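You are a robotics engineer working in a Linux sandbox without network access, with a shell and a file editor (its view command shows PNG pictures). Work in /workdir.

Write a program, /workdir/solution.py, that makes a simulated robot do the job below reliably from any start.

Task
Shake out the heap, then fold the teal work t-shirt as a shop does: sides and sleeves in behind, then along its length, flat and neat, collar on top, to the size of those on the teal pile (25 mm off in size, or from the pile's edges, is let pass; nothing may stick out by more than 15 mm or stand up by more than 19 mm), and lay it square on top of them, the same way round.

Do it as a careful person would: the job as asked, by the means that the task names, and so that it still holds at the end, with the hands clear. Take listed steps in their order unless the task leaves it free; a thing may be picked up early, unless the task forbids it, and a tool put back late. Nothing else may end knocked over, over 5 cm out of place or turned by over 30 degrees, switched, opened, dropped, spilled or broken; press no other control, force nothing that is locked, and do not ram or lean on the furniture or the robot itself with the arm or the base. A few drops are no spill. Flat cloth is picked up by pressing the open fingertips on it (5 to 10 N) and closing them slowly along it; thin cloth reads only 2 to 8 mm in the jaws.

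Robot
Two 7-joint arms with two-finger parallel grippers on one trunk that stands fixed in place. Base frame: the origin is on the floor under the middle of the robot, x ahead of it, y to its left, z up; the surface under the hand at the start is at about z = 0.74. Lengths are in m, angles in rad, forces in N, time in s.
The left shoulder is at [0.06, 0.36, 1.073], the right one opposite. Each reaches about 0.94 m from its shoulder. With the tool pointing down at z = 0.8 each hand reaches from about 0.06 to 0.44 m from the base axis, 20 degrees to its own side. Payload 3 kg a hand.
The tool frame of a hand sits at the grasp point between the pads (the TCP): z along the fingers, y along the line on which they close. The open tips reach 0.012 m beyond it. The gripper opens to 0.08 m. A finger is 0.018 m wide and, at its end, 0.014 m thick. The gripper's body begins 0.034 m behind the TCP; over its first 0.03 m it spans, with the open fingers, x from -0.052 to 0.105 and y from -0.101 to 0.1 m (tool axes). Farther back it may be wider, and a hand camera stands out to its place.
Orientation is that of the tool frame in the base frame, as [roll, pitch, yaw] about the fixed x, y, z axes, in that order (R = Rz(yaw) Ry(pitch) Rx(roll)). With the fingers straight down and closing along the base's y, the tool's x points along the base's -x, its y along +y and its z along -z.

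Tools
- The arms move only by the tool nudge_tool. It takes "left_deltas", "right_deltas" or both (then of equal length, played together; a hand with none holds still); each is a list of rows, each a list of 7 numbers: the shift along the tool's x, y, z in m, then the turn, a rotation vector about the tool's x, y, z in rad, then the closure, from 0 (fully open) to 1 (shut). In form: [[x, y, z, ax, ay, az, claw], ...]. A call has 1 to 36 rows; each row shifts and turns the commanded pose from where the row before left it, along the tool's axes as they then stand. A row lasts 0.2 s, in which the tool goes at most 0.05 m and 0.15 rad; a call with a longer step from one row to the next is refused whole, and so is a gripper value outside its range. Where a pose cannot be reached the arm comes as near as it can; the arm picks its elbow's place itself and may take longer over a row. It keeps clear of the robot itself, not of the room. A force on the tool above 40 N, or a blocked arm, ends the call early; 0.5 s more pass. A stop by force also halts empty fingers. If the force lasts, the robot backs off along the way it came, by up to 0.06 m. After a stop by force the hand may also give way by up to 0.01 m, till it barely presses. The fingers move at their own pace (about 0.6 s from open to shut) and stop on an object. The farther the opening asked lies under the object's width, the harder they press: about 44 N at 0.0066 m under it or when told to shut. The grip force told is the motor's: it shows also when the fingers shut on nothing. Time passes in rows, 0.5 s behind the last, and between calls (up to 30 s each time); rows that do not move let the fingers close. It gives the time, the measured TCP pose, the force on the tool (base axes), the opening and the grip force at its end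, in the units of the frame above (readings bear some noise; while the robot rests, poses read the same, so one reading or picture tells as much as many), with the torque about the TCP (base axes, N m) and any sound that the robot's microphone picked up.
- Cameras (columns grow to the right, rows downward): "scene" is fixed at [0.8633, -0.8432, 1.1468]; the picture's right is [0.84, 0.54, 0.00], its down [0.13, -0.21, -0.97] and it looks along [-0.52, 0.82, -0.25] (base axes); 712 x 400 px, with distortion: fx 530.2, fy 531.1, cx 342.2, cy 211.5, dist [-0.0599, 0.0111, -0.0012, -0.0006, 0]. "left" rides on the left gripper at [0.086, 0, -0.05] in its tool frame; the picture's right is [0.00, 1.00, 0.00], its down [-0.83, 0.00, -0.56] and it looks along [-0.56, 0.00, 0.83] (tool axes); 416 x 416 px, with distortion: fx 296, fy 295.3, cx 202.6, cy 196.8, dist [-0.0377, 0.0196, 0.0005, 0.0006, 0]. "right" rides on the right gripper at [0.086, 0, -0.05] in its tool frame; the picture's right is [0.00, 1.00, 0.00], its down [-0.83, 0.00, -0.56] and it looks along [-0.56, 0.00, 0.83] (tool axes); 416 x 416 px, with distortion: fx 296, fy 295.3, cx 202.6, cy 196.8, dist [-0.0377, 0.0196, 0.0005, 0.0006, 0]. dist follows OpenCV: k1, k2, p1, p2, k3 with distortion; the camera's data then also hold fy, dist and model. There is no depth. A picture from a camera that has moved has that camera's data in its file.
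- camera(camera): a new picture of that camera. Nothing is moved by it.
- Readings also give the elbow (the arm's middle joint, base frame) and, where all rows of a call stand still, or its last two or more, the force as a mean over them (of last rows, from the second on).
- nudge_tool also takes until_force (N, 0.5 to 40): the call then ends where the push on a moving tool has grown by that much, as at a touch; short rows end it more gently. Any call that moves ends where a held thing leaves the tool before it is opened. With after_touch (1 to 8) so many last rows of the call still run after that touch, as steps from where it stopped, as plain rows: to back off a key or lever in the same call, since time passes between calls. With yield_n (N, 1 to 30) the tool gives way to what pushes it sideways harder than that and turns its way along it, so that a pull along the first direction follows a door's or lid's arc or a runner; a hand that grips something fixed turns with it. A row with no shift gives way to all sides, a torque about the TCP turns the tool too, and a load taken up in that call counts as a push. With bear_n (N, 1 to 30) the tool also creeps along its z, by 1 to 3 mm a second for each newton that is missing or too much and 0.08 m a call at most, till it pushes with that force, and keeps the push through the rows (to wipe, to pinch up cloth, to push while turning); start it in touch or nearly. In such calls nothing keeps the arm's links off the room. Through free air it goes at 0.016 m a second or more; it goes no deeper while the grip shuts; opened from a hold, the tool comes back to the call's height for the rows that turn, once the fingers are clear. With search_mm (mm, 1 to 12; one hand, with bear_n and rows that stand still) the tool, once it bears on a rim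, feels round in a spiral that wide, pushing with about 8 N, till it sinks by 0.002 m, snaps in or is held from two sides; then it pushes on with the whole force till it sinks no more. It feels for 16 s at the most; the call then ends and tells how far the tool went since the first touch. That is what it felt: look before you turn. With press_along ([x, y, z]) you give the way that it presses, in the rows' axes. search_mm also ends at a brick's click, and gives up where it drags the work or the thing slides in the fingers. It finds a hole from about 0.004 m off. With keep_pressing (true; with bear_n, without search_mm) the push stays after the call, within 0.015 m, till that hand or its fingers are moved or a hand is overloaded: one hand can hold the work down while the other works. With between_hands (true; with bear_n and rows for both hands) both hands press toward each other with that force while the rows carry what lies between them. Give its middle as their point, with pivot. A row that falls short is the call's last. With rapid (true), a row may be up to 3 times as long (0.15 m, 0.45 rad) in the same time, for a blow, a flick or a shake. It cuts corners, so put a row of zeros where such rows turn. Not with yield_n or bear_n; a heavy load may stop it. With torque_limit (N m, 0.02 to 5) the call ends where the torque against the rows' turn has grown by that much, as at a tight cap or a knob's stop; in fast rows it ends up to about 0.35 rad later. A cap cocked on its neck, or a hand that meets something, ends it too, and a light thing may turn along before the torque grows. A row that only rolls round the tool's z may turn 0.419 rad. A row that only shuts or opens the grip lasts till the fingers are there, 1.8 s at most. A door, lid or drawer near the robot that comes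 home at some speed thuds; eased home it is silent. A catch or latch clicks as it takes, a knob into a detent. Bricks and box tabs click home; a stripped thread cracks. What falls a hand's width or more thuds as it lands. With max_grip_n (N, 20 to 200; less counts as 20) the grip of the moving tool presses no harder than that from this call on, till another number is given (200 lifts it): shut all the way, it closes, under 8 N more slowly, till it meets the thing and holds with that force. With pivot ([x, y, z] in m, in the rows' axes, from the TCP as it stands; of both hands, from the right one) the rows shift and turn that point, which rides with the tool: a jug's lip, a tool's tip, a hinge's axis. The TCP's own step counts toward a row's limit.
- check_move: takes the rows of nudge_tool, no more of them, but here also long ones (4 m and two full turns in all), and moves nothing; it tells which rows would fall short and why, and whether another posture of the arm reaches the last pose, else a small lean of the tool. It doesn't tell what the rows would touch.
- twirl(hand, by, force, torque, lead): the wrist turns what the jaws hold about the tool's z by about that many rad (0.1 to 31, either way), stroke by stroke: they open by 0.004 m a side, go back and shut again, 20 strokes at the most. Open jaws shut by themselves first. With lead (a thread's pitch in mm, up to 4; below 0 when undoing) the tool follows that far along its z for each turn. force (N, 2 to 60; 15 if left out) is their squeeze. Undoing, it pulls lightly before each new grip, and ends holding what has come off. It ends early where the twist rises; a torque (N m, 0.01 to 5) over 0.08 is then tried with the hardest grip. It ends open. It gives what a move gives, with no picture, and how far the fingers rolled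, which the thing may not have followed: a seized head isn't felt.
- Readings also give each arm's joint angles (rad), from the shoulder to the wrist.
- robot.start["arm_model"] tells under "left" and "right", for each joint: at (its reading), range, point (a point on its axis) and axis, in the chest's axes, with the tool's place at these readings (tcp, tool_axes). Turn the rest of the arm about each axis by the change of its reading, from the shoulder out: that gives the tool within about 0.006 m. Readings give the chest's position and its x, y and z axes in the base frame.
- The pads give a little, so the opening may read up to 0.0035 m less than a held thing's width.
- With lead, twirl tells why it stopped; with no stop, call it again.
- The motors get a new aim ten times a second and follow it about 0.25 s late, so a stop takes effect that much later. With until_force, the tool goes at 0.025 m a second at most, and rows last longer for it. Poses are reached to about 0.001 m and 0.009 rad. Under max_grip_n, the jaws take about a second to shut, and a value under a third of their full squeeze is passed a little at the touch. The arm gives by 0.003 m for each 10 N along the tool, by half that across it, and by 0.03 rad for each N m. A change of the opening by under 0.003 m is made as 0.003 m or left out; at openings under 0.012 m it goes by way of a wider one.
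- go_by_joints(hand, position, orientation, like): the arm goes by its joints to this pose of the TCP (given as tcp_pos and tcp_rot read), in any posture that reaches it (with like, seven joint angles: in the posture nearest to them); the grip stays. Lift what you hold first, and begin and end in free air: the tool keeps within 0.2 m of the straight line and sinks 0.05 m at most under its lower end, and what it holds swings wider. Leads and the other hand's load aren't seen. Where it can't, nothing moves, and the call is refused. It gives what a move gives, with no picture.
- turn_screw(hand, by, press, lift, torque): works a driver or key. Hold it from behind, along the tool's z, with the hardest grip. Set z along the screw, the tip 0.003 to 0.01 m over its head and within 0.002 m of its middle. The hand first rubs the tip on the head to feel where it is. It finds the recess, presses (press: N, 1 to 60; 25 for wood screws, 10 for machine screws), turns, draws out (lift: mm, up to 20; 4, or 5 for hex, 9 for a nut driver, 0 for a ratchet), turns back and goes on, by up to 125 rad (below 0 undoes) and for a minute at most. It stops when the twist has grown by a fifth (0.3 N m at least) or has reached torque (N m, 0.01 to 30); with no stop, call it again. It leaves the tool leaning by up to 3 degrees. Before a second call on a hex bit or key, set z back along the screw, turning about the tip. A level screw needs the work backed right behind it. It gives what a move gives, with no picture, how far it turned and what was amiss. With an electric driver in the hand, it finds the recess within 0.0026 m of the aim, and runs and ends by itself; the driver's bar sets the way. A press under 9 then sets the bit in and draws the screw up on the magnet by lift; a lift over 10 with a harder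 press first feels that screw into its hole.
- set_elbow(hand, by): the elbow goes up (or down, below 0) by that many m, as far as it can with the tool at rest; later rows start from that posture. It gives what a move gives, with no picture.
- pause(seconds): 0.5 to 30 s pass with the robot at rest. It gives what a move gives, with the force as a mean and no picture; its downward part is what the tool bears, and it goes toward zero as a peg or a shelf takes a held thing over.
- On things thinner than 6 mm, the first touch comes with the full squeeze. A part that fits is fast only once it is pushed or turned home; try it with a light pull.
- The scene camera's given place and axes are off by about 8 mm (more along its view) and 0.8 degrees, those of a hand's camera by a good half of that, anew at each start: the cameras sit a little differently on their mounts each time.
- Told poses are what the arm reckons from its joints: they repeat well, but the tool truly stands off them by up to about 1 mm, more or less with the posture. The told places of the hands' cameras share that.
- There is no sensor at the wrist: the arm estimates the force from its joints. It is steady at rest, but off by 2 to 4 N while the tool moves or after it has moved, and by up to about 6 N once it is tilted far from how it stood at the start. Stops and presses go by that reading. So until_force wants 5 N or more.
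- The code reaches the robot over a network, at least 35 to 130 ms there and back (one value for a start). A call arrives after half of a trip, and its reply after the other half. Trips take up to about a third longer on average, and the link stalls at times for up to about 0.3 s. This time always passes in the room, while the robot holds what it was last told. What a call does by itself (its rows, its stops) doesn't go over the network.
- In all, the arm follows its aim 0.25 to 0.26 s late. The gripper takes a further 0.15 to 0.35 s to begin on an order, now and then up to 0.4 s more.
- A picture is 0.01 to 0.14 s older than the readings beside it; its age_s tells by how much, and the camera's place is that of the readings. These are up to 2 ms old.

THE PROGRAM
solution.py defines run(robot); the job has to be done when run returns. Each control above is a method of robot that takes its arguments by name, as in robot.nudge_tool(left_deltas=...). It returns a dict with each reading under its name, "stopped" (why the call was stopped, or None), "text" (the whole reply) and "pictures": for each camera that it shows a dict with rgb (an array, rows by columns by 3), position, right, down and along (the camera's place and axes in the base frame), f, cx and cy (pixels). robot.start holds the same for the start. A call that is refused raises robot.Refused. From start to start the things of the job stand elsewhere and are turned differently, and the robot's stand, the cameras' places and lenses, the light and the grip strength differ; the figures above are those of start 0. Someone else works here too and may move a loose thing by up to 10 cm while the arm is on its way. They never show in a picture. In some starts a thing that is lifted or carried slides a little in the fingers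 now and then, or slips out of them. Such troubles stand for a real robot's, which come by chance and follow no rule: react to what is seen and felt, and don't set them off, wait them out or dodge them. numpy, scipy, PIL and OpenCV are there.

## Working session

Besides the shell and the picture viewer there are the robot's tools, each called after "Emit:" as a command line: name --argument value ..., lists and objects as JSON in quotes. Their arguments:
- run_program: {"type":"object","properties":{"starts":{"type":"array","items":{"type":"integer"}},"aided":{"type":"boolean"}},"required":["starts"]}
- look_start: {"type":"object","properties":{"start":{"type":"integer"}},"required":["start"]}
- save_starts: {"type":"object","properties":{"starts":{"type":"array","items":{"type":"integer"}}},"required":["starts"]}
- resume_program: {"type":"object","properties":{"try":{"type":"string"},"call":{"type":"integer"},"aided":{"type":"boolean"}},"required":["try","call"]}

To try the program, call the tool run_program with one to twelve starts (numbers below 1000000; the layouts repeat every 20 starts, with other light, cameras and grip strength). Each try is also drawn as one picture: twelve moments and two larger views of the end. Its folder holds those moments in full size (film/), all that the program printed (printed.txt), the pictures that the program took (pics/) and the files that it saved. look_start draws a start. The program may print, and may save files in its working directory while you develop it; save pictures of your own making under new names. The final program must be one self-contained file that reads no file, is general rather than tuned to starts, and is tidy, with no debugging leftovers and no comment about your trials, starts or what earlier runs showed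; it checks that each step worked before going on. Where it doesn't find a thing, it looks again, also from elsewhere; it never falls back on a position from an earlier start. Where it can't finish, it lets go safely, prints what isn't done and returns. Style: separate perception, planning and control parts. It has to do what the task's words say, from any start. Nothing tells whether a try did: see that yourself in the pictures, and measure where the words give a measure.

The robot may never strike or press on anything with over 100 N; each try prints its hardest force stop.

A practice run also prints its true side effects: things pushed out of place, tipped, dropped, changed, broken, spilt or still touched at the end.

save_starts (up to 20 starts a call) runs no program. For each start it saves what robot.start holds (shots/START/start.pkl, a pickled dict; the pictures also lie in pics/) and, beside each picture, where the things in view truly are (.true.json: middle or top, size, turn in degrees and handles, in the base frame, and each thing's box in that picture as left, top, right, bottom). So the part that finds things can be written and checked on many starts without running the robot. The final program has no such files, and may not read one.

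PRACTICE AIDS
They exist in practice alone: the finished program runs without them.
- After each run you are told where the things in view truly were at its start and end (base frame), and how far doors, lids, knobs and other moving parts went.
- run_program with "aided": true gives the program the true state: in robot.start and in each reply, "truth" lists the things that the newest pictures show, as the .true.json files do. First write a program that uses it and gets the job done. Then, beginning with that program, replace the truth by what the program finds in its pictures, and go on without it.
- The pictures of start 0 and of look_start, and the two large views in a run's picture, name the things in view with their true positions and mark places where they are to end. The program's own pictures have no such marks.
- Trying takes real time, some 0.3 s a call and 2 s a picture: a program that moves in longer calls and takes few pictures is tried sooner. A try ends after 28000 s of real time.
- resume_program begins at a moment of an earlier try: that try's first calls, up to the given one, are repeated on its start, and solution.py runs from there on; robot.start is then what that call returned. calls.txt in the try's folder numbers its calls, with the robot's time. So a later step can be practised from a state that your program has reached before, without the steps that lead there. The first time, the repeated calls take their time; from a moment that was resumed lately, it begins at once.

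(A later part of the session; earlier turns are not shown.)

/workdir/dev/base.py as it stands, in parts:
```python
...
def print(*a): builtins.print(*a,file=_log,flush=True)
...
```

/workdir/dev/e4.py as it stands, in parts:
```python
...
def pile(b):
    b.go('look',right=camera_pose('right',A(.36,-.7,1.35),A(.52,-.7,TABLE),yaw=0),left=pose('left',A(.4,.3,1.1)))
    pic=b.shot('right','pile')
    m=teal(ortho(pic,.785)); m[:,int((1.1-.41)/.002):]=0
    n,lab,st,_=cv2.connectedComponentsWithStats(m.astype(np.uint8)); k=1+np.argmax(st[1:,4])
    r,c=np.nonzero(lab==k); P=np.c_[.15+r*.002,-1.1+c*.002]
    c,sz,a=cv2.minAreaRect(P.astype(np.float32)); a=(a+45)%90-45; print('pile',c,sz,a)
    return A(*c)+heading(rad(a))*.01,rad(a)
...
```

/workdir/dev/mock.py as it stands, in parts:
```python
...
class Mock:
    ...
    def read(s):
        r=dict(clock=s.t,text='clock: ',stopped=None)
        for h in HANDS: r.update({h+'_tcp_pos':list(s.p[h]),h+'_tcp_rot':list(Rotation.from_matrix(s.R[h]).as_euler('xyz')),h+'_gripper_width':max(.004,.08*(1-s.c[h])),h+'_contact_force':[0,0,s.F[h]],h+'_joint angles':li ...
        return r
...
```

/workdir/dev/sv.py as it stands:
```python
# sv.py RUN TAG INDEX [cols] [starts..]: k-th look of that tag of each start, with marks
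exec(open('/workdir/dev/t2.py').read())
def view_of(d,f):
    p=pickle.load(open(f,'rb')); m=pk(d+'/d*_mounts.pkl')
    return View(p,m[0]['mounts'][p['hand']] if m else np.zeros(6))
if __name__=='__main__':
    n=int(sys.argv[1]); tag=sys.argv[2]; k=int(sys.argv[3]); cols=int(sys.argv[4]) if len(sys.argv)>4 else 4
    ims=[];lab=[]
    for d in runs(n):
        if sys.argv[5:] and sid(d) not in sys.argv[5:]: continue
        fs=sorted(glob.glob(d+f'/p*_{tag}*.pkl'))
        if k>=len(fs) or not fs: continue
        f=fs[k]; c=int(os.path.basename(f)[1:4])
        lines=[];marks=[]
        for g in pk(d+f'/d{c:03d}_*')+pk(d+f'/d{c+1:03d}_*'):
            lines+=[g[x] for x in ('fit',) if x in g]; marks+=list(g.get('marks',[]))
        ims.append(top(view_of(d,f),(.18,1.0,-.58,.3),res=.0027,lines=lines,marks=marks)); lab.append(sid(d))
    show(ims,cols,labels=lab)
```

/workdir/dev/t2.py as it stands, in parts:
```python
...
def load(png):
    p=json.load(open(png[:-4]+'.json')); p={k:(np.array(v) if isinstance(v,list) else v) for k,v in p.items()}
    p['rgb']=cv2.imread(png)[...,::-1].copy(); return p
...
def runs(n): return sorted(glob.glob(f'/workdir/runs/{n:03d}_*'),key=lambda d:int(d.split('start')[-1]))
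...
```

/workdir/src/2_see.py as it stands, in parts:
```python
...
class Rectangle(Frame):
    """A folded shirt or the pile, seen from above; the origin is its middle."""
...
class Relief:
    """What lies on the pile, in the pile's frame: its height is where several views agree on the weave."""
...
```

```bash
cd /workdir; for s in 112 113 114 115 116 117 118 119 120 121 122 123; do echo == $s; grep -E "\* (TROUBLE|FAULTS|faults|returned|CAP)" runs/041_start$s/log.txt | cut -c1-200; done
```

```text
== 112
  * faults [ 20.     27.      2.    -10.     12.     23.357  11.494]
  * FAULTS [its sides are off the pile's edges, something sticks out]
  * returned [-1.02   3.125] -0.180
  * faults [ 8.    11.     4.    -6.    14.    24.    12.358]
  * FAULTS []
  * returned [-12.108  15.101] 3.471
== 113
  * faults [ 16.      6.746   7.694 -16.306  -2.306  24.619   8.16 ]
  * FAULTS [something sticks out]
  * returned [0.368 0.126] 0.120
  * faults [ 10.     16.746  -0.306 -14.306  15.694  23.154  10.505]
  * FAULTS []
  * returned [-9.219  9.046] 0.480
== 114
  * faults [14.    13.644 -0.795 -4.795  7.205 23.646 10.978]
  * FAULTS [something sticks out]
  * returned [0.359 3.155] -0.348
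  * faults [  6.     10.356   1.205 -20.795  -4.795  25.354  11.645]
  * FAULTS []
  * returned [-11.407  -5.99 ] 0.240
== 115
  * TROUBLE the shirt does not open
  * FAULTS [the shirt does not lie folded on the pile]
  * faults [ 2.     9.     1.    -5.    11.    25.851  7.805]
  * FAULTS []
  * returned [-7.702  9.551] 0.828
== 116
  * faults [10.    10.471 -0.96  -6.96   7.04  24.847  9.718]
  * FAULTS []
  * returned [-9.045  0.389] -3.839
== 117
  * faults [ 16.      5.693  -0.023 -18.023  -8.023  25.513   9.966]
  * FAULTS [something sticks out]
  * returned [-1.504  4.339] -0.473
  * TROUBLE the hem does not lie out
  * FAULTS [the shirt does not lie folded on the pile]
  * faults [ 10.     10.307   5.977 -24.023   1.977  23.801   9.616]
  * FAULTS []
  * returned [-16.68   -0.637] -4.758
== 118
  * faults [ 16.      2.247   0.822 -19.178   6.822  24.768  10.903]
  * FAULTS [something sticks out]
  * returned [-2.161  3.661] -0.818
  * faults [ 10.     23.753   2.822 -23.178   6.822  24.202  11.741]
  * FAULTS [its sides are off the pile's edges]
  * returned [-3.104 -0.27 ] 1.589
  * CAP
== 119
  * TROUBLE the right hand cannot get at the shirt's tip
  * FAULTS [the shirt does not lie folded on the pile]
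  * faults [18.    20.375 -4.054 -0.054 21.946 23.077  8.613]
  * FAULTS [something sticks out]
  * returned [1.814 3.098] -0.304
  * faults [12.    16.375  1.946 -2.054  5.946 24.545  6.328]
  * FAULTS []
  * returned [-1.728 -2.265] 2.358
== 120
  * faults [  8.     13.746  -1.093 -13.093  12.907  23.157   9.629]
  * FAULTS []
  * returned [-8.806 19.604] 3.429
== 121
  * faults [ 16.     14.171   3.546 -10.454   1.546  25.373   7.623]
  * FAULTS [something sticks out]
  * returned [2.783 4.151] -0.060
  * faults [  8.      4.171  -2.454 -14.454   9.546  24.056   8.981]
  * FAULTS []
  * returned [ -1.341 -10.421] 0.767
== 122
  * faults [ 12.     10.149   2.451 -13.549   0.451  25.712   8.164]
  * FAULTS []
  * returned [-4.845 -3.948] 3.440
== 123
  * faults [12.     8.313 -6.647 -2.647 17.353 24.995 10.717]
  * FAULTS []
  * returned [-3.94   5.203] -0.175
```

```bash
cd /workdir; time K=none python3 dev/r5.py 41 -1 2>&1 | cut -c1-230
```

```text
112 {}
   0 L [142, 156, 170, 180] R [127, 139, 153, 129] near -178 far 190 h [24. 39. 41.]
      bulge off near end far level bump [ 24.  33.  -0. -12.  12.  24.  17.] ["its sides are off the pile's edges", 'something sticks out']
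   1 L [144, 156, 166, 178] R [127, 141, 155, 129] near -180 far 188 h [24. 36. 37.]
      bulge off near end far level bump [ 20.  27.   2. -10.  10.  24.  12.] ["its sides are off the pile's edges", 'something sticks out']
   2 L [146, 158, 166, 182] R [131, 141, 155, 129] near -180 far 190 h [23. 34. 35.]
      bulge off near end far level bump [ 20.  27.   2. -10.  12.  23.  11.] ["its sides are off the pile's edges", 'something sticks out']
   3 L [144, 158, 168, 180] R [129, 147, 155, 129] near -182 far 190 h [23. 33. 37.]
      bulge off near end far level bump [ 20.  29.   4. -12.  12.  23.  13.] ["its sides are off the pile's edges", 'something sticks out']
   bare 0.0
   5 L [134, 140, 142, 144] R [131, 133, 145, 125] near -180 far 188 h [26. 45. 45.]
      bulge off near end far level bump [ 8. 11.  2. -4. 10. 26. 19.] ['something stands up']
   6 L [136, 144, 148, 150] R [133, 133, 145, 127] near -182 far 194 h [23. 35. 37.]
      bulge off near end far level bump [ 8. 11.  4. -8. 16. 23. 14.] []
   7 L [136, 144, 148, 150] R [133, 135, 147, 127] near -182 far 192 h [24. 35. 36.]
      bulge off near end far level bump [ 8. 11.  4. -6. 14. 24. 12.] []
113 {}
   0 L [128, 138, 146, 148] R [141, 137, 141, 145] near -180 far 172 h [25. 40. 46.]
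      bulge off near end far level bump [  8.   9.   4. -14.  -4.  25.  21.] ['something stands up']
   1 L [130, 136, 146, 154] R [135, 139, 143, 145] near -184 far 174 h [25. 32. 33.]
      bulge off near end far level bump [ 16.   7.   8. -16.  -2.  25.   8.] ['something sticks out']
   2 L [130, 138, 146, 154] R [135, 139, 141, 145] near -184 far 174 h [25. 32. 34.]
      bulge off near end far level bump [ 14.  11.   8. -16.  -2.  25.   9.] []
   bare 0.0
   4 L [142, 140, 144, 148] R [129, 137, 149, 133] near -174 far 190 h [24. 41. 45.]
      bulge off near end far level bump [ 20.   9.  -2. -12.  14.  24.  21.] ['something sticks out', 'something stands up']
   5 L [142, 140, 146, 152] R [135, 145, 151, 135] near -176 far 192 h [23. 35. 35.]
      bulge off near end far level bump [ 10.  19.  -0. -14.  16.  23.  12.] []
   6 L [142, 140, 146, 152] R [139, 143, 151, 135] near -176 far 192 h [23. 33. 34.]
      bulge off near end far level bump [ 10.  17.  -0. -14.  16.  23.  11.] []
114 {}
   0 L [130, 138, 146, 154] R [129, 133, 139, 143] near -174 far 186 h [24. 42. 45.]
      bulge off near end far level bump [16. 12. -3. -5.  9. 24. 21.] ['something sticks out', 'something stands up']
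   1 L [134, 140, 148, 156] R [133, 135, 139, 141] near -174 far 188 h [24. 35. 40.]
      bulge off near end far level bump [14. 14. -3. -5. 11. 24. 16.] []
   2 L [136, 140, 148, 156] R [133, 135, 139, 143] near -176 far 184 h [24. 33. 35.]
      bulge off near end far level bump [14. 14. -1. -5.  7. 24. 11.] []
   3 L [138, 140, 150, 156] R [133, 135, 137, 141] near -176 far 188 h [23. 32. 34.]
      bulge off near end far level bump [14. 14. -1. -5. 11. 23. 11.] []
   bare 0.0
   5 L [126, 128, 128, 128] R [135, 139, 143, 147] near -174 far 174 h [27. 46. 47.]
      bulge off near end far level bump [  6.  10.  -3. -17.  -3.  27.  20.] ['something stands up']
   6 L [128, 130, 130, 136] R [137, 139, 143, 147] near -178 far 172 h [25. 37. 37.]
      bulge off near end far level bump [  6.  10.   1. -21.  -5.  25.  12.] []
115 {}
   0 L [124, 136, 138, 134] R [139, 143, 145, 143] near -174 far 186 h [25. 44. 54.]
      bulge off near end far level bump [ 2.  9. -1. -7. 11. 25. 29.] ['something stands up']
   1 L [136, 136, 138, 132] R [143, 143, 145, 143] near -176 far 186 h [26. 33. 34.]
      bulge off near end far level bump [ 2.  9.  1. -5. 11. 26.  8.] []
116 {}
   0 L [132, 132, 126, 130] R [121, 137, 147, 149] near -172 far 180 h [25. 41. 45.]
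      bulge off near end far level bump [ 8. 10. -3. -3.  5. 25. 19.] ['something stands up']
   1 L [138, 132, 130, 132] R [125, 137, 145, 149] near -174 far 182 h [25. 33. 35.]
      bulge off near end far level bump [10. 10. -1. -7.  7. 25. 10.] []
117 {}
   0 L [130, 130, 132, 136] R [139, 133, 141, 139] near -176 far 168 h [26. 43. 45.]
      bulge off near end far level bump [  4.   7.  -0. -20.  -8.  26.  19.] ['something stands up']
   1 L [130, 132, 136, 150] R [137, 137, 141, 139] near -176 far 168 h [26. 33. 35.]
      bulge off near end far level bump [ 16.   6.  -0. -18.  -8.  26.  10.] ['something sticks out']
   2 L [132, 132, 136, 148] R [139, 137, 141, 139] near -176 far 166 h [25. 33. 34.]
      bulge off near end far level bump [ 12.   6.  -0. -18. -10.  25.   9.] []
   bare 0.0
   4 L [140, 140, 144, 140] R [131, 129, 143, 143] near -184 far 168 h [26. 40. 41.]
      bulge off near end far level bump [ 12.   7.   8. -24.  -8.  26.  15.] []
   5 L [144, 142, 148, 148] R [131, 129, 143, 143] near -182 far 178 h [24. 33. 33.]
      bulge off near end far level bump [ 10.  10.   6. -24.   2.  24.  10.] []
118 {}
   0 L [128, 134, 136, 142] R [141, 139, 133, 133] near -178 far 184 h [25. 42. 47.]
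      bulge off near end far level bump [  6.   3.   1. -13.   7.  25.  22.] ['something stands up']
   1 L [136, 136, 136, 152] R [143, 137, 133, 133] near -178 far 184 h [25. 34. 36.]
      bulge off near end far level bump [ 16.   2.   1. -19.   7.  25.  11.] ['something sticks out']
   2 L [138, 138, 136, 152] R [141, 137, 133, 131] near -178 far 184 h [25. 35. 36.]
      bulge off near end far level bump [ 14.   2.   1. -19.   7.  25.  11.] []
   bare 0.0
   4 L [134, 132, 132, 134] R [143, 149, 159, 155] near -178 far 184 h [25. 39. 43.]
      bulge off near end far level bump [  8.  22.   1. -11.   7.  25.  18.] []
   5 L [134, 134, 134, 134] R [145, 149, 159, 157] near -180 far 184 h [24. 34. 36.]
      bulge off near end far level bump [ 10.  24.   3. -23.   7.  24.  12.] []
   6 L [134, 134, 134, 134] R [145, 149, 157, 155] near -182 far 184 h [25. 35. 37.]
      bulge off near end far level bump [ 10.  22.   5. -25.   7.  25.  12.] []
   bare 0.0
119 {}
   0 L [134, 148, 156, 158] R [137, 139, 149, 149] near -170 far 198 h [23. 36. 41.]
      bulge off near end far level bump [18. 18. -6.  2. 22. 23. 18.] ['something sticks out']
   1 L [140, 148, 156, 158] R [139, 141, 149, 149] near -172 far 198 h [23. 31. 32.]
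      bulge off near end far level bump [18. 20. -4. -0. 22. 23.  9.] ['something sticks out']
   2 L [140, 150, 158, 158] R [139, 143, 151, 149] near -172 far 198 h [22. 30. 30.]
      bulge off near end far level bump [18. 20. -4. -0. 22. 22.  8.] ['something sticks out']
   bare 0.0
   4 L [130, 128, 128, 128] R [143, 145, 147, 149] near -176 far 182 h [26. 38. 41.]
      bulge off near end far level bump [ 8. 16. -0. -2.  6. 26. 15.] []
   5 L [124, 132, 130, 130] R [143, 145, 149, 151] near -178 far 182 h [25. 30. 31.]
      bulge off near end far level bump [12. 16.  2. -2.  6. 25.  6.] []
120 {}
   0 L [132, 140, 152, 154] R [133, 149, 153, 155] near -176 far 190 h [24. 40. 44.]
      bulge off near end far level bump [ 14.  16.  -1. -17.  13.  24.  20.] ['something stands up']
   1 L [140, 142, 152, 154] R [139, 147, 151, 155] near -176 far 190 h [23. 32. 33.]
      bulge off near end far level bump [  8.  14.  -1. -13.  13.  23.  10.] []
121 {}
   0 L [132, 136, 134, 134] R [133, 139, 137, 139] near -180 far 180 h [26. 40. 42.]
      bulge off near end far level bump [  6.   6.   4. -20.   4.  26.  16.] []
   1 L [134, 138, 134, 132] R [137, 133, 147, 139] near -180 far 178 h [25. 32. 33.]
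      bulge off near end far level bump [ 16.  14.   4. -10.   2.  25.   8.] ['something sticks out']
   2 L [136, 138, 134, 134] R [137, 135, 143, 139] near -182 far 178 h [26. 33. 34.]
      bulge off near end far level bump [ 16.   8.   6. -10.   2.  26.   8.] ['something sticks out']
   bare 0.0
   4 L [134, 138, 146, 134] R [139, 139, 141, 145] near -174 far 186 h [26. 41. 46.]
      bulge off near end far level bump [  8.   4.  -2. -10.  10.  26.  20.] ['something stands up']
   5 L [140, 142, 144, 140] R [139, 139, 141, 143] near -174 far 186 h [24. 33. 33.]
      bulge off near end far level bump [  8.   4.  -2. -14.  10.  24.   9.] []
122 {}
   0 L [124, 128, 134, 138] R [131, 135, 131, 137] near -174 far 176 h [26. 39. 41.]
      bulge off near end far level bump [ 10.  10.  -2. -18.   0.  26.  15.] []
   1 L [122, 128, 138, 144] R [131, 135, 131, 137] near -178 far 176 h [26. 32. 34.]
      bulge off near end far level bump [ 12.  10.   2. -14.   0.  26.   8.] []
123 {}
   0 L [128, 130, 134, 140] R [135, 135, 143, 135] near -170 far 192 h [26. 40. 44.]
      bulge off near end far level bump [12.  8. -7. -5. 15. 26. 18.] []
   1 L [134, 130, 136, 144] R [135, 137, 149, 135] near -170 far 194 h [25. 34. 36.]
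      bulge off near end far level bump [12.  8. -7. -3. 17. 25. 11.] []
real	2m12.653s
user	2m11.662s
sys	0m0.877s
```

View /workdir/dev/v.png

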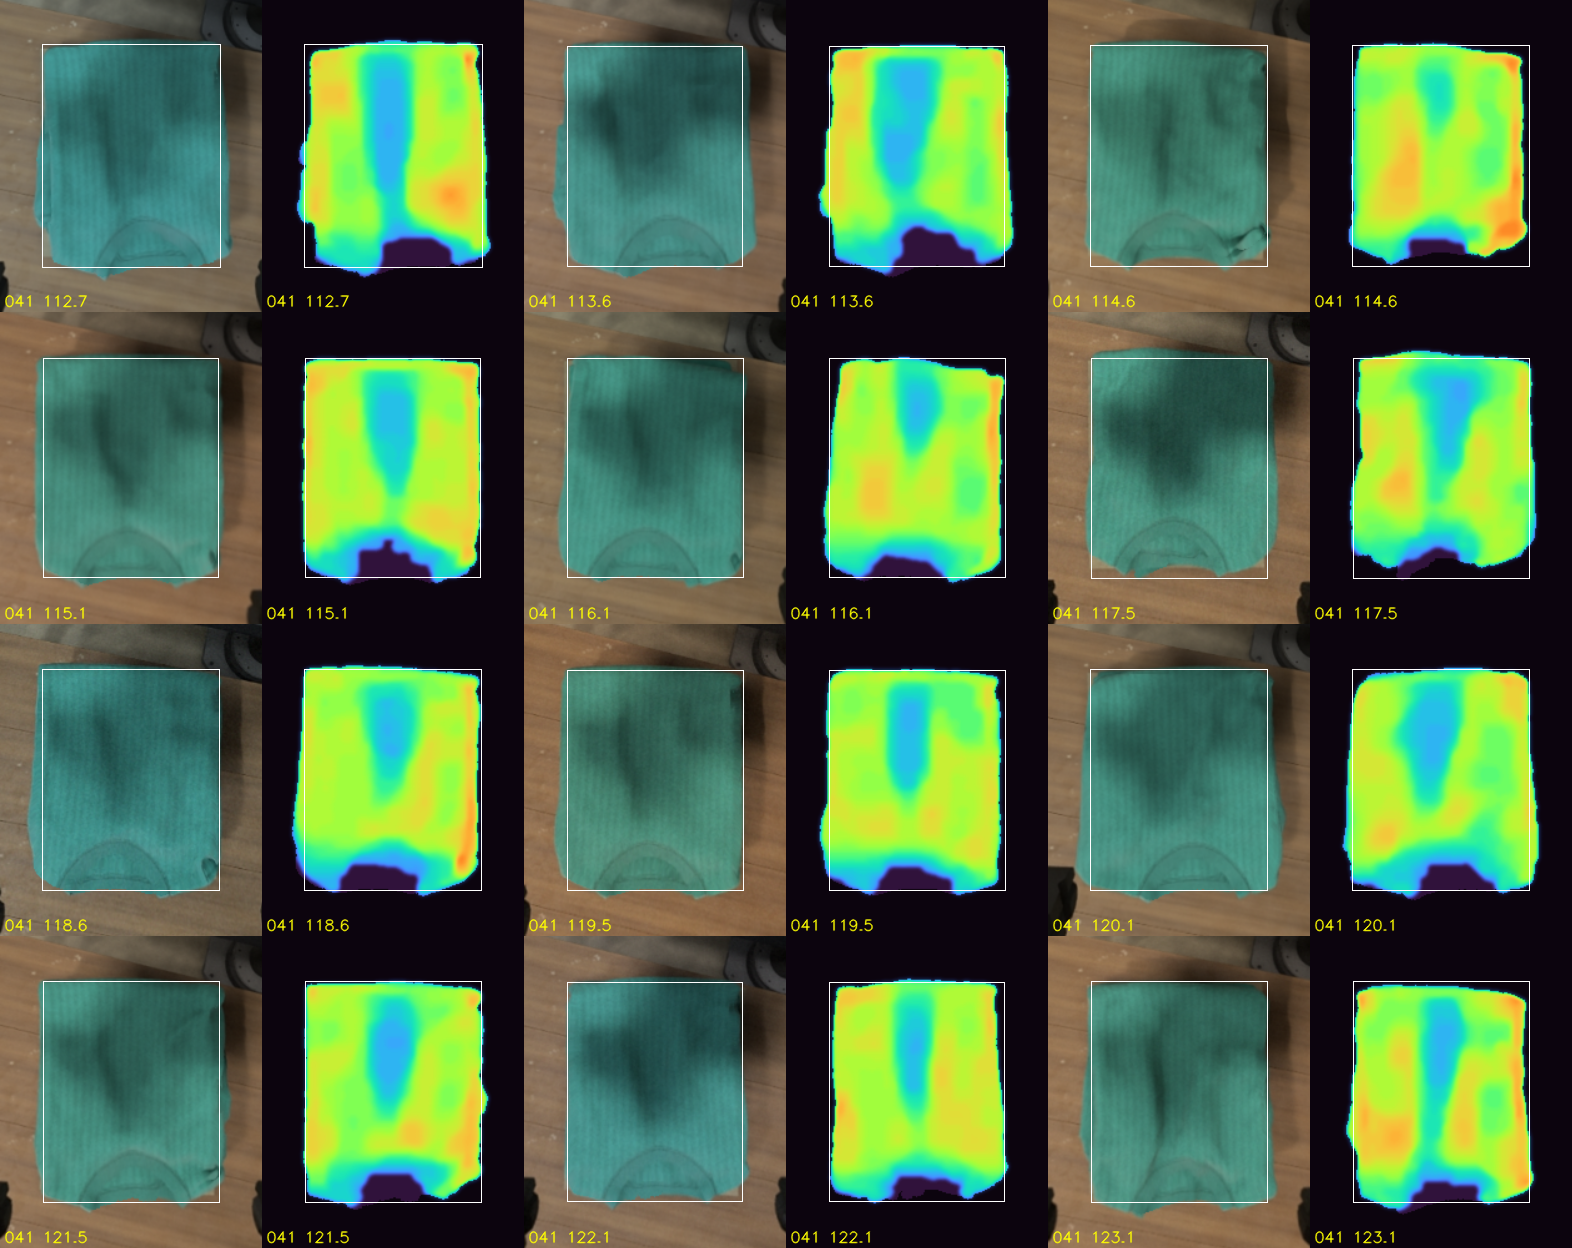

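```bash
cd /workdir; cat dev/r7.py; python3 dev/r7.py 39,41 2>&1 | cut -c1-220 | head -90
```

```text
# r7.py RUN: strip and laid edge profiles per attempt
exec(open('/workdir/dev/st.py').read().split("if __name__=='__main__':\n    n=")[0])
for d in [d for n in sys.argv[1].split(',') for d in runs(int(n))]:
    if sys.argv[2:] and sid(d) not in sys.argv[2:]: continue
    log=open(d+'/log.txt').read().splitlines()
    F=sorted(glob.glob(d+'/p*_inspect_right.pkl')); L=pk(d+'/d*_laid.pkl'); j=-1; fresh=False
    for i,l in enumerate(log):
        if '* edges' in l: e=eval(l.split('edges')[1])
        if '* length fold' in l: strip=e; fresh=True
        if '* packet' in l: pkt=l; w=[re.search(r'w=([\d.]+)',x).group(1) for x in [log[k+s] for k in range(i,min(i+40,len(log)-2)) if 'carry<turn_onto' in log[k] for s in (1,2)][:2]]
        if '* laid' in l:
            j+=1
            if fresh:
                fresh=False; p=Rectangle(*L[j]['pile']); r=Relief([view_of(d,f) for f in F[5*j:5*j+5]],p); lv=np.arange(-.16,.17,.03)
                print('==',sid(d),pkt[10:70],w)
                for s,n,k in ((1,'L',0),(-1,'R',1)): print('  ',n,'strip',*strip[k][::2],strip[k][-1],' laid',*[int(1000*(s*r.u[r.cloth&(abs(r.v-l)<.01)]).max(initial=0)) for l in lv])
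== 100  [ 0.579 -0.121] 8.752 0.368 0.275 {left: 0.088, right: -0.0 ['0.0043', '0.0068']
   L strip 141 139 139 136 133 131 129  laid 128 132 130 130 132 132 134 136 138 144 136 126
   R strip 129 133 137 137 135 129 127  laid 127 123 127 129 129 129 137 141 145 145 137 125
== 101  [ 0.584 -0.108] 6.396 0.367 0.272 {left: 0.076, right: -0.0 ['0.004', '0.0075']
   L strip 142 137 135 131 128 123 121  laid 124 128 128 128 128 128 128 130 130 132 126 124
   R strip 127 129 133 132 128 122 120  laid 127 123 125 125 129 131 137 139 139 139 139 127
== 102  [ 0.578 -0.117] 9.367 0.368 0.294 {left: 0.087, right: -0.0 ['0.0059', '0.007']
   L strip 139 139 142 138 139 136 135  laid 130 130 126 130 132 132 134 138 140 136 132 120
   R strip 127 135 139 141 139 137 134  laid 137 135 139 139 135 135 135 141 137 133 135 131
== 103  [ 0.578 -0.118] 7.075 0.364 0.274 {left: 0.087, right: -0.0 ['0.0049', '0.0065']
   L strip 138 137 137 134 130 127 117  laid 126 124 124 126 130 132 134 138 140 140 140 126
   R strip 122 130 136 135 131 128 124  laid 131 131 131 129 127 125 131 137 137 131 119 115
== 104  [ 0.572 -0.102] 6.315 0.368 0.278 {left: 0.079, right: -0.0 ['0.0062', '0.0073']
   L strip 144 140 141 138 134 135 126  laid 128 130 130 128 128 130 132 134 136 134 134 130
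   R strip 131 134 137 141 136 133 130  laid 139 137 137 135 131 131 133 135 133 131 129 123
== 105  [ 0.586 -0.101] 5.989 0.373 0.274 {left: 0.077, right: -0.0 ['0.0048', '0.0059']
   L strip 140 134 136 137 135 132 125  laid 134 126 132 132 130 128 130 132 134 134 136 132
   R strip 130 135 137 137 134 133 137  laid 123 129 131 131 133 131 131 131 133 131 131 125
== 106  [ 0.575 -0.127] 7.173 0.362 0.282 {left: 0.081, right: -0.0 ['0.0051', '0.0065']
   L strip 146 141 139 140 137 133 132  laid 122 118 126 128 128 126 128 130 136 136 136 106
   R strip 134 138 140 140 135 136 135  laid 137 137 137 137 139 139 141 141 145 143 143 125
== 106  [ 0.57  -0.114] 5.694 0.359 0.272 {left: 0.076, right: -0.0 ['0.0051', '0.0065']
   L strip 138 133 135 134 131 123 121  laid 120 126 126 126 126 126 130 134 148 150 124 104
   R strip 135 136 138 136 130 126 122  laid 131 131 133 133 131 129 131 133 133 131 127 113
== 107  [ 0.573 -0.119] 7.331 0.360 0.284 {left: 0.082, right: -0.0 ['0.0058', '0.007']
   L strip 145 138 136 134 130 124 118  laid 132 136 134 136 138 140 144 148 150 150 146 108
   R strip 126 130 135 135 129 127 123  laid 127 125 123 127 135 143 145 145 143 131 121 97
== 107  [ 0.571 -0.103] 4.124 0.362 0.272 {left: 0.076, right: -0.0 ['0.0064', '0.0055']
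   L strip 139 136 136 133 127 118 117  laid 120 124 128 130 128 130 132 136 140 142 140 110
   R strip 136 132 135 133 127 119 117  laid 125 131 129 131 129 127 127 129 129 129 125 119
== 108  [ 0.586 -0.117] 7.303 0.373 0.278 {left: 0.079, right: -0.0 ['0.0043', '0.0068']
   L strip 147 142 139 137 133 128 127  laid 126 126 132 134 134 132 136 138 144 144 138 140
   R strip 126 133 139 138 134 129 126  laid 135 131 135 135 135 137 137 139 145 145 143 139
== 109  [ 0.592 -0.126] 11.218 0.370 0.282 {left: 0.096, right: -0. ['0.0016', '0.0057']
   L strip 148 144 142 137 133 132 131  laid 124 118 120 132 144 156 164 160 182 200 196 142
   R strip 127 131 135 140 135 133 123  laid 135 137 147 147 149 153 157 159 161 161 149 135
== 109  [ 0.581 -0.103] 5.906 0.365 0.273 {left: 0.077, right: -0.0 ['0.0041', '0.0057']
   L strip 138 132 135 134 131 124 119  laid 130 130 130 128 128 132 142 148 150 150 136 116
   R strip 132 135 135 135 129 127 125  laid 127 129 129 129 127 125 127 129 129 129 127 121
== 110  [ 0.578 -0.12 ] 8.826 0.366 0.274 {left: 0.077, right: -0.0 ['0.0042', '0.0061']
   L strip 139 135 134 132 129 120 117  laid 120 128 130 130 132 132 130 132 134 134 138 124
   R strip 132 134 135 133 125 125 122  laid 131 135 135 135 137 137 139 141 143 145 143 127
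== 111  [ 0.574 -0.121] 10.397 0.367 0.275 {left: 0.077, right: -0. ['0.0054', '0.0071']
   L strip 141 138 138 137 135 131 127  laid 124 126 128 130 130 130 130 132 132 134 136 120
   R strip 130 131 136 137 135 130 125  laid 131 131 131 131 129 131 133 131 131 127 125 119
== 112  [ 0.594 -0.144] 13.758 0.369 0.277 {left: 0.119, right: -0. ['0.0048', '0.0045']
   L strip 145 141 139 136 132 126 119  laid 140 142 148 152 158 164 166 170 172 184 180 144
   R strip 153 147 139 137 129 129 113  laid 125 127 129 129 141 151 153 157 159 145 127 119
== 112  [ 0.584 -0.109] 5.936 0.369 0.280 {left: 0.080, right: -0.0 ['0.0061', '0.0042']
   L strip 148 144 140 138 132 124 116  laid 130 136 136 138 140 142 142 140 144 142 148 142
   R strip 139 141 140 138 130 128 125  laid 131 131 131 131 135 149 145 149 151 145 123 123
== 113  [ 0.569 -0.112] 5.407 0.364 0.284 {left: 0.082, right: -0.0 ['0.0044', '0.0075']
   L strip 150 145 141 140 135 129 127  laid 124 128 128 134 138 140 146 146 148 148 130 96
   R strip 134 138 142 139 134 130 125  laid 137 141 145 135 137 141 139 143 145 145 147 119
== 113  [ 0.581 -0.122] 7.153 0.371 0.284 {left: 0.082, right: -0.0 ['0.0052', '0.0052']
   L strip 149 145 146 142 138 127 119  laid 136 142 142 138 142 142 142 144 146 148 148 130
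   R strip 139 139 144 144 136 129 126  laid 131 133 135 133 139 137 145 155 155 135 133 129
== 114  [ 0.577 -0.123] 6.377 0.367 0.280 {left: 0.105, right: -0.0 ['0.0043', '0.006']
   L strip 157 138 140 135 126 122 119  laid 128 128 134 138 138 142 144 148 154 154 152 114
   R strip 137 137 137 135 128 121 117  laid 129 129 129 131 133 133 137 139 149 143 139 127
== 114  [ 0.567 -0.118] 6.657 0.360 0.281 {left: 0.090, right: -0.0 ['0.0056', '0.0065']
   L strip 142 140 138 133 123 118 114  laid 124 128 128 130 128 128 128 130 128 128 128 72
   R strip 132 135 136 133 125 116 115  laid 133 137 139 139 139 141 143 143 141 145 147 103
== 115  [ 0.576 -0.108] 6.303 0.361 0.288 {left: 0.084, right: -0.0 ['0.0054', '0.0067']
   L strip 145 141 140 140 133 126 123  laid 128 132 136 138 136 138 136 138 138 136 132 130
   R strip 136 140 142 140 132 128 122  laid 139 141 143 143 145 143 145 145 143 143 143 135
== 116  [ 0.575 -0.114] 7.012 0.363 0.283 {left: 0.081, right: -0.0 ['0.0031', '0.0057']
   L strip 143 140 140 140 135 129 126  laid 120 132 132 130 132 130 128 130 132 132 128 118
   R strip 134 135 139 139 135 130 128  laid 121 127 133 137 137 141 143 149 149 149 147 125
== 117  [ 0.564 -0.114] 6.512 0.358 0.288 {left: 0.084, right: -0.0 ['0.0039', '0.007']
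   L strip 149 142 139 138 134 127 126  laid 126 130 132 132 130 130 132 132 132 134 136 86
   R strip 131 138 138 138 134 128 124  laid 139 139 137 135 133 133 141 139 139 139 133 101
== 117  [ 0.572 -0.103] 1.845 0.359 0.289 {left: 0.084, right: -0.0 ['0.0041', '0.0078']
   L strip 169 145 144 136 122 121 121  laid 138 140 138 140 140 142 144 144 148 142 130 68
   R strip 137 138 139 138 127 117 113  laid 127 131 133 129 127 129 141 143 145 143 143 89
== 118  [ 0.578 -0.12 ] 8.590 0.365 0.284 {left: 0.082, right: -0.0 ['0.0053', '0.0073']
   L strip 145 142 142 140 137 129 126  laid 130 134 136 136 136 136 138 136 138 142 138 112
   R strip 128 135 139 141 137 128 126  laid 141 141 139 139 137 137 135 135 137 133 129 121
== 118  [ 0.584 -0.123] 8.054 0.371 0.292 {left: 0.086, right: -0.0 ['0.0042', '0.0073']
   L strip 149 148 147 144 142 133 133  laid 130 138 138 136 132 132 132 132 134 134 132 112
   R strip 140 143 146 146 140 138 139  laid 141 145 145 147 151 153 155 159 161 159 155 133
== 119  [ 0.588 -0.123] 14.028 0.368 0.286 {left: 0.113, right: -0. ['0.0032', '0.006']
   L strip 150 148 146 140 138 132 127  laid 130 136 140 144 150 154 156 156 158 166 172 142
   R strip 147 144 144 142 137 133 127  laid 139 137 141 141 141 143 147 149 149 147 153 141
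== 119  [ 0.573 -0.116] 9.070 0.368 0.285 {left: 0.083, right: -0.0 ['0.006', '0.0065']
   L strip 146 142 142 140 139 133 132  laid 128 128 128 126 128 128 128 128 130 128 126 124
   R strip 143 142 141 141 136 134 133  laid 139 143 145 145 145 145 145 153 153 153 147 131
== 120  [ 0.587 -0.12 ] 10.877 0.371 0.289 {left: 0.099, right: -0. ['0.0041', '0.0038']
   L strip 148 139 140 143 138 130 126  laid 132 136 138 138 140 142 146 152 156 154 150 144
   R strip 150 146 144 141 137 131 129  laid 127 135 143 145 149 151 151 153 153 157 145 137
```

```bash
cd /workdir; cat dev/st.py | head -30; cat > dev/r8.py <<'E'
# r8.py RUNS: caches the first and last relief of each lay, prints size metrics
exec(open('/workdir/dev/st.py').read().split("if __name__=='__main__':\n    n=")[0])
import types
os.makedirs('/workdir/dev/cache',exist_ok=True)
def lays(d):
    c='/workdir/dev/cache/'+os.path.basename(d)+'.pkl'
    if os.path.exists(c): return pickle.load(open(c,'rb'))
    log=open(d+'/log.txt').read().splitlines(); F=sorted(glob.glob(d+'/p*_inspect_right.pkl')); L=pk(d+'/d*_laid.pkl'); j=-1; out=[]; cur=None
    def rel(j):
        p=Rectangle(*L[j]['pile']); r=Relief([view_of(d,f) for f in F[5*j:5*j+5]],p); return dict(r.__dict__,pile=L[j]['pile'])
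    for i,l in enumerate(log):
        if '* edges' in l: e=eval(l.split('edges')[1])
        if '* length fold' in l: strip=e
        if '* packet' in l: cur=dict(strip=strip,pkt=l,first=None)
        if '* laid' in l:
            j+=1
            if cur and cur['first'] is None: cur['first']=rel(j)
        if '* faults' in l and cur: cur['last']=rel(j); out.append(cur); cur=None
    pickle.dump(out,open(c,'wb')); return out
def metrics(r):
    r=types.SimpleNamespace(**r); lv=np.linspace(-.15,.13,15)
    E={s:np.array([(s*r.u[r.cloth&(abs(r.v-l)<.01)]).max(initial=0) for l in lv]) for s in (1,-1)}
    ext={s:(s*r.u[r.cloth]).max() for s in (1,-1)}; med={s:np.median(E[s]) for s in E}
    return dict(Wmed=med[1]+med[-1],Wext=ext[1]+ext[-1],Lext=np.ptp(r.v[r.cloth]),medL=med[1],medR=med[-1],bL=ext[1]-med[1],bR=ext[-1]-med[-1],near=-r.v[r.cloth].min(),far=r.v[r.cloth].max(),bump=r.height.max()-r.level,top=r.height.max(),pw=r.pile[3],pl=r.pile[2])
if __name__=='__main__':
  for n in sys.argv[1].split(','):
    A=[]
    for d in runs(int(n)):
        for k,l in enumerate(lays(d)):
            m=metrics(l['last']); m0=metrics(l['first']); A.append(list(m.values()))
            print(n,sid(d),k,*[f'{k}={1000*v:.0f}' for k,v in m.items()],'| first',*[f'{k}={1000*m0[k]:.0f}' for k in ('Wmed','Wext','bL','bR')])
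    print('median',np.round(1000*np.median(A,0)))
E
(python3 dev/r8.py 39 > /tmp/a39.txt 2>&1 &  python3 dev/r8.py 41 > /tmp/a41.txt 2>&1; wait); cat /tmp/a39.txt /tmp/a41.txt
```

```text
# stereo height maps
exec(open('/workdir/dev/sv.py').read().split("if __name__")[0])
def sweep(views,fr,vr,ur,zs,res=.002,win=4):
    Vv,Uu=np.meshgrid(np.arange(*vr,res),np.arange(*ur,res),indexing='ij'); P=fr.point(Vv,Uu); C=[]
    G=[]
    for v in views:
        g=np.log(v.rgb.astype(np.float32).mean(2)+6); G.append(cv2.GaussianBlur(g,(0,0),.6))
    B=lambda a,s:cv2.GaussianBlur(a,(0,0),s)
    for z in zs:
        I=[v.sample(g,at_height(P,z)) for v,g in zip(views,G)]; I=[i-B(i,5) for i in I]; I=[i/np.sqrt(B(i*i,win)+1e-5) for i in I]
        C.append(np.mean([B(I[a]*I[b],win) for a in range(len(I)) for b in range(a)],0))
    C=1-np.array(C); S=np.zeros_like(C)
    from scipy.ndimage import grey_erosion
    pen=-np.minimum(abs(np.arange(-12,13))*.05,.6)[:,None]
    for ax in (1,2):
        for sg in (1,-1):
            c=np.moveaxis(C,ax,0)[::sg]; L=c[0]; o=[L]
            for k in range(1,len(c)):
                m=L.min(0); L=c[k]+np.minimum(grey_erosion(L,structure=pen,mode='nearest'),m+.9)-m; o.append(L)
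            S+=np.moveaxis(np.array(o)[::sg],0,ax)
    H=zs[S.argmin(0)]; H=cv2.medianBlur(H.astype(np.float32),5)
    pts=np.dstack([P,H]); rgb=views[-1].sample(views[-1].rgb,pts); cl=np.all([v.sample(v.cloth,pts)>.5 for v in views],0)
    return H,rgb,cl
def paint(H,cl,lo,hi):
    im=cv2.applyColorMap(np.clip((H-lo)/(hi-lo)*255,0,255).astype(np.uint8),cv2.COLORMAP_TURBO)[...,::-1].copy(); im[~cl]//=4; return im
def bright(im):
    g=im.astype(float); sel=g[...,1]>g[...,0]*1.25; m=np.median(g[...,1][sel]) if sel.any() else 100
    return np.clip(g*125/m,0,255).astype(np.uint8)
def true_pile(d):
    for f in sorted(glob.glob(d+'/p*.pkl'))[::-1]:
39 100 0 Wmed=274 Wext=294 Lext=362 medL=136 medR=138 bL=10 bR=10 near=180 far=182 bump=10 top=34 pw=284 pl=353 | first Wmed=262 Wext=292 bL=12 bR=18
39 102 0 Wmed=272 Wext=290 Lext=370 medL=134 medR=138 bL=8 bR=10 near=186 far=184 bump=10 top=35 pw=281 pl=352 | first Wmed=268 Wext=282 bL=8 bR=6
39 103 0 Wmed=268 Wext=282 Lext=364 medL=134 medR=134 bL=10 bR=4 near=178 far=186 bump=9 top=34 pw=282 pl=352 | first Wmed=264 Wext=278 bL=8 bR=6
39 104 0 Wmed=266 Wext=274 Lext=362 medL=130 medR=136 bL=6 bR=2 near=180 far=182 bump=8 top=32 pw=281 pl=352 | first Wmed=264 Wext=276 bL=6 bR=6
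39 105 0 Wmed=264 Wext=270 Lext=372 medL=132 medR=132 bL=4 bR=2 near=180 far=192 bump=12 top=38 pw=285 pl=355 | first Wmed=264 Wext=270 bL=4 bR=2
39 106 0 Wmed=262 Wext=286 Lext=360 medL=130 medR=132 bL=22 bR=2 near=184 far=176 bump=10 top=34 pw=281 pl=352 | first Wmed=258 Wext=284 bL=24 bR=2
39 107 0 Wmed=272 Wext=300 Lext=364 medL=140 medR=132 bL=14 bR=14 near=186 far=178 bump=7 top=32 pw=280 pl=352 | first Wmed=272 Wext=296 bL=10 bR=14
39 107 1 Wmed=264 Wext=278 Lext=372 medL=132 medR=132 bL=12 bR=2 near=182 far=190 bump=10 top=35 pw=280 pl=352 | first Wmed=260 Wext=276 bL=14 bR=2
39 109 0 Wmed=318 Wext=362 Lext=364 medL=164 medR=154 bL=36 bR=8 near=180 far=184 bump=11 top=37 pw=282 pl=354 | first Wmed=308 Wext=362 bL=44 bR=10
39 109 1 Wmed=260 Wext=280 Lext=366 medL=132 medR=128 bL=18 bR=2 near=180 far=186 bump=11 top=38 pw=282 pl=354 | first Wmed=262 Wext=280 bL=18 bR=0
39 110 0 Wmed=274 Wext=294 Lext=366 medL=134 medR=140 bL=12 bR=8 near=182 far=184 bump=11 top=34 pw=282 pl=352 | first Wmed=268 Wext=284 bL=8 bR=8
39 111 0 Wmed=268 Wext=276 Lext=372 medL=136 medR=132 bL=4 bR=4 near=184 far=188 bump=10 top=35 pw=283 pl=353 | first Wmed=262 Wext=270 bL=6 bR=2
median [268. 284. 365. 134. 133.  11.   4. 181. 184.  10.  34. 282. 352.]
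41 112 0 Wmed=306 Wext=342 Lext=372 medL=164 medR=142 bL=18 bR=18 near=182 far=190 bump=11 top=35 pw=284 pl=356 | first Wmed=308 Wext=344 bL=20 bR=16
41 112 1 Wmed=292 Wext=308 Lext=378 medL=148 medR=144 bL=6 bR=10 near=186 far=192 bump=12 top=36 pw=284 pl=356 | first Wmed=280 Wext=300 bL=8 bR=12
41 113 0 Wmed=286 Wext=302 Lext=360 medL=144 medR=142 bL=12 bR=4 near=186 far=174 bump=8 top=33 pw=281 pl=353 | first Wmed=282 Wext=296 bL=8 bR=6
41 113 1 Wmed=288 Wext=310 Lext=370 medL=144 medR=144 bL=8 bR=14 near=178 far=192 bump=11 top=34 pw=281 pl=353 | first Wmed=280 Wext=306 bL=6 bR=20
41 114 0 Wmed=282 Wext=300 Lext=362 medL=144 medR=138 bL=12 bR=6 near=178 far=184 bump=11 top=35 pw=283 pl=354 | first Wmed=276 Wext=304 bL=12 bR=16
41 114 1 Wmed=272 Wext=284 Lext=354 medL=130 medR=142 bL=6 bR=6 near=182 far=172 bump=12 top=37 pw=283 pl=354 | first Wmed=270 Wext=278 bL=2 bR=6
41 115 0 Wmed=282 Wext=284 Lext=362 medL=138 medR=144 bL=0 bR=2 near=176 far=186 bump=8 top=34 pw=280 pl=350 | first Wmed=280 Wext=284 bL=2 bR=2
41 116 0 Wmed=272 Wext=288 Lext=360 medL=132 medR=140 bL=6 bR=10 near=178 far=182 bump=10 top=35 pw=281 pl=350 | first Wmed=272 Wext=282 bL=2 bR=8
41 117 0 Wmed=274 Wext=292 Lext=346 medL=134 medR=140 bL=16 bR=2 near=178 far=168 bump=10 top=35 pw=281 pl=352 | first Wmed=272 Wext=278 bL=4 bR=2
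41 117 1 Wmed=280 Wext=296 Lext=366 medL=144 medR=136 bL=6 bR=10 near=188 far=178 bump=10 top=33 pw=281 pl=352 | first Wmed=274 Wext=294 bL=8 bR=12
41 118 0 Wmed=274 Wext=296 Lext=366 medL=136 medR=138 bL=16 bR=6 near=182 far=184 bump=11 top=36 pw=282 pl=354 | first Wmed=274 Wext=284 bL=6 bR=4
41 118 1 Wmed=288 Wext=300 Lext=368 medL=134 medR=154 bL=4 bR=8 near=184 far=184 bump=12 top=36 pw=282 pl=354 | first Wmed=286 Wext=300 bL=6 bR=8
41 119 0 Wmed=302 Wext=326 Lext=374 medL=156 medR=146 bL=16 bR=8 near=176 far=198 bump=9 top=32 pw=281 pl=352 | first Wmed=298 Wext=326 bL=18 bR=10
41 119 1 Wmed=278 Wext=288 Lext=360 medL=132 medR=146 bL=0 bR=10 near=178 far=182 bump=6 top=31 pw=281 pl=352 | first Wmed=274 Wext=284 bL=2 bR=8
41 120 0 Wmed=296 Wext=312 Lext=370 medL=146 medR=150 bL=8 bR=8 near=180 far=190 bump=10 top=33 pw=283 pl=354 | first Wmed=294 Wext=314 bL=14 bR=6
41 121 0 Wmed=272 Wext=292 Lext=362 medL=134 medR=138 bL=4 bR=16 near=184 far=178 bump=8 top=33 pw=282 pl=353 | first Wmed=270 Wext=278 bL=2 bR=6
41 121 1 Wmed=284 Wext=294 Lext=364 medL=142 medR=142 bL=8 bR=2 near=178 far=186 bump=9 top=33 pw=282 pl=353 | first Wmed=280 Wext=292 bL=8 bR=4
41 122 0 Wmed=270 Wext=284 Lext=358 medL=134 medR=136 bL=10 bR=4 near=182 far=176 bump=8 top=34 pw=280 pl=351 | first Wmed=264 Wext=278 bL=8 bR=6
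41 123 0 Wmed=274 Wext=298 Lext=366 medL=134 medR=140 bL=12 bR=12 near=172 far=194 bump=11 top=36 pw=281 pl=353 | first Wmed=268 Wext=286 bL=12 bR=6
median [282. 296. 364. 138. 142.   8.   8. 180. 184.  10.  34. 281. 353.]
```

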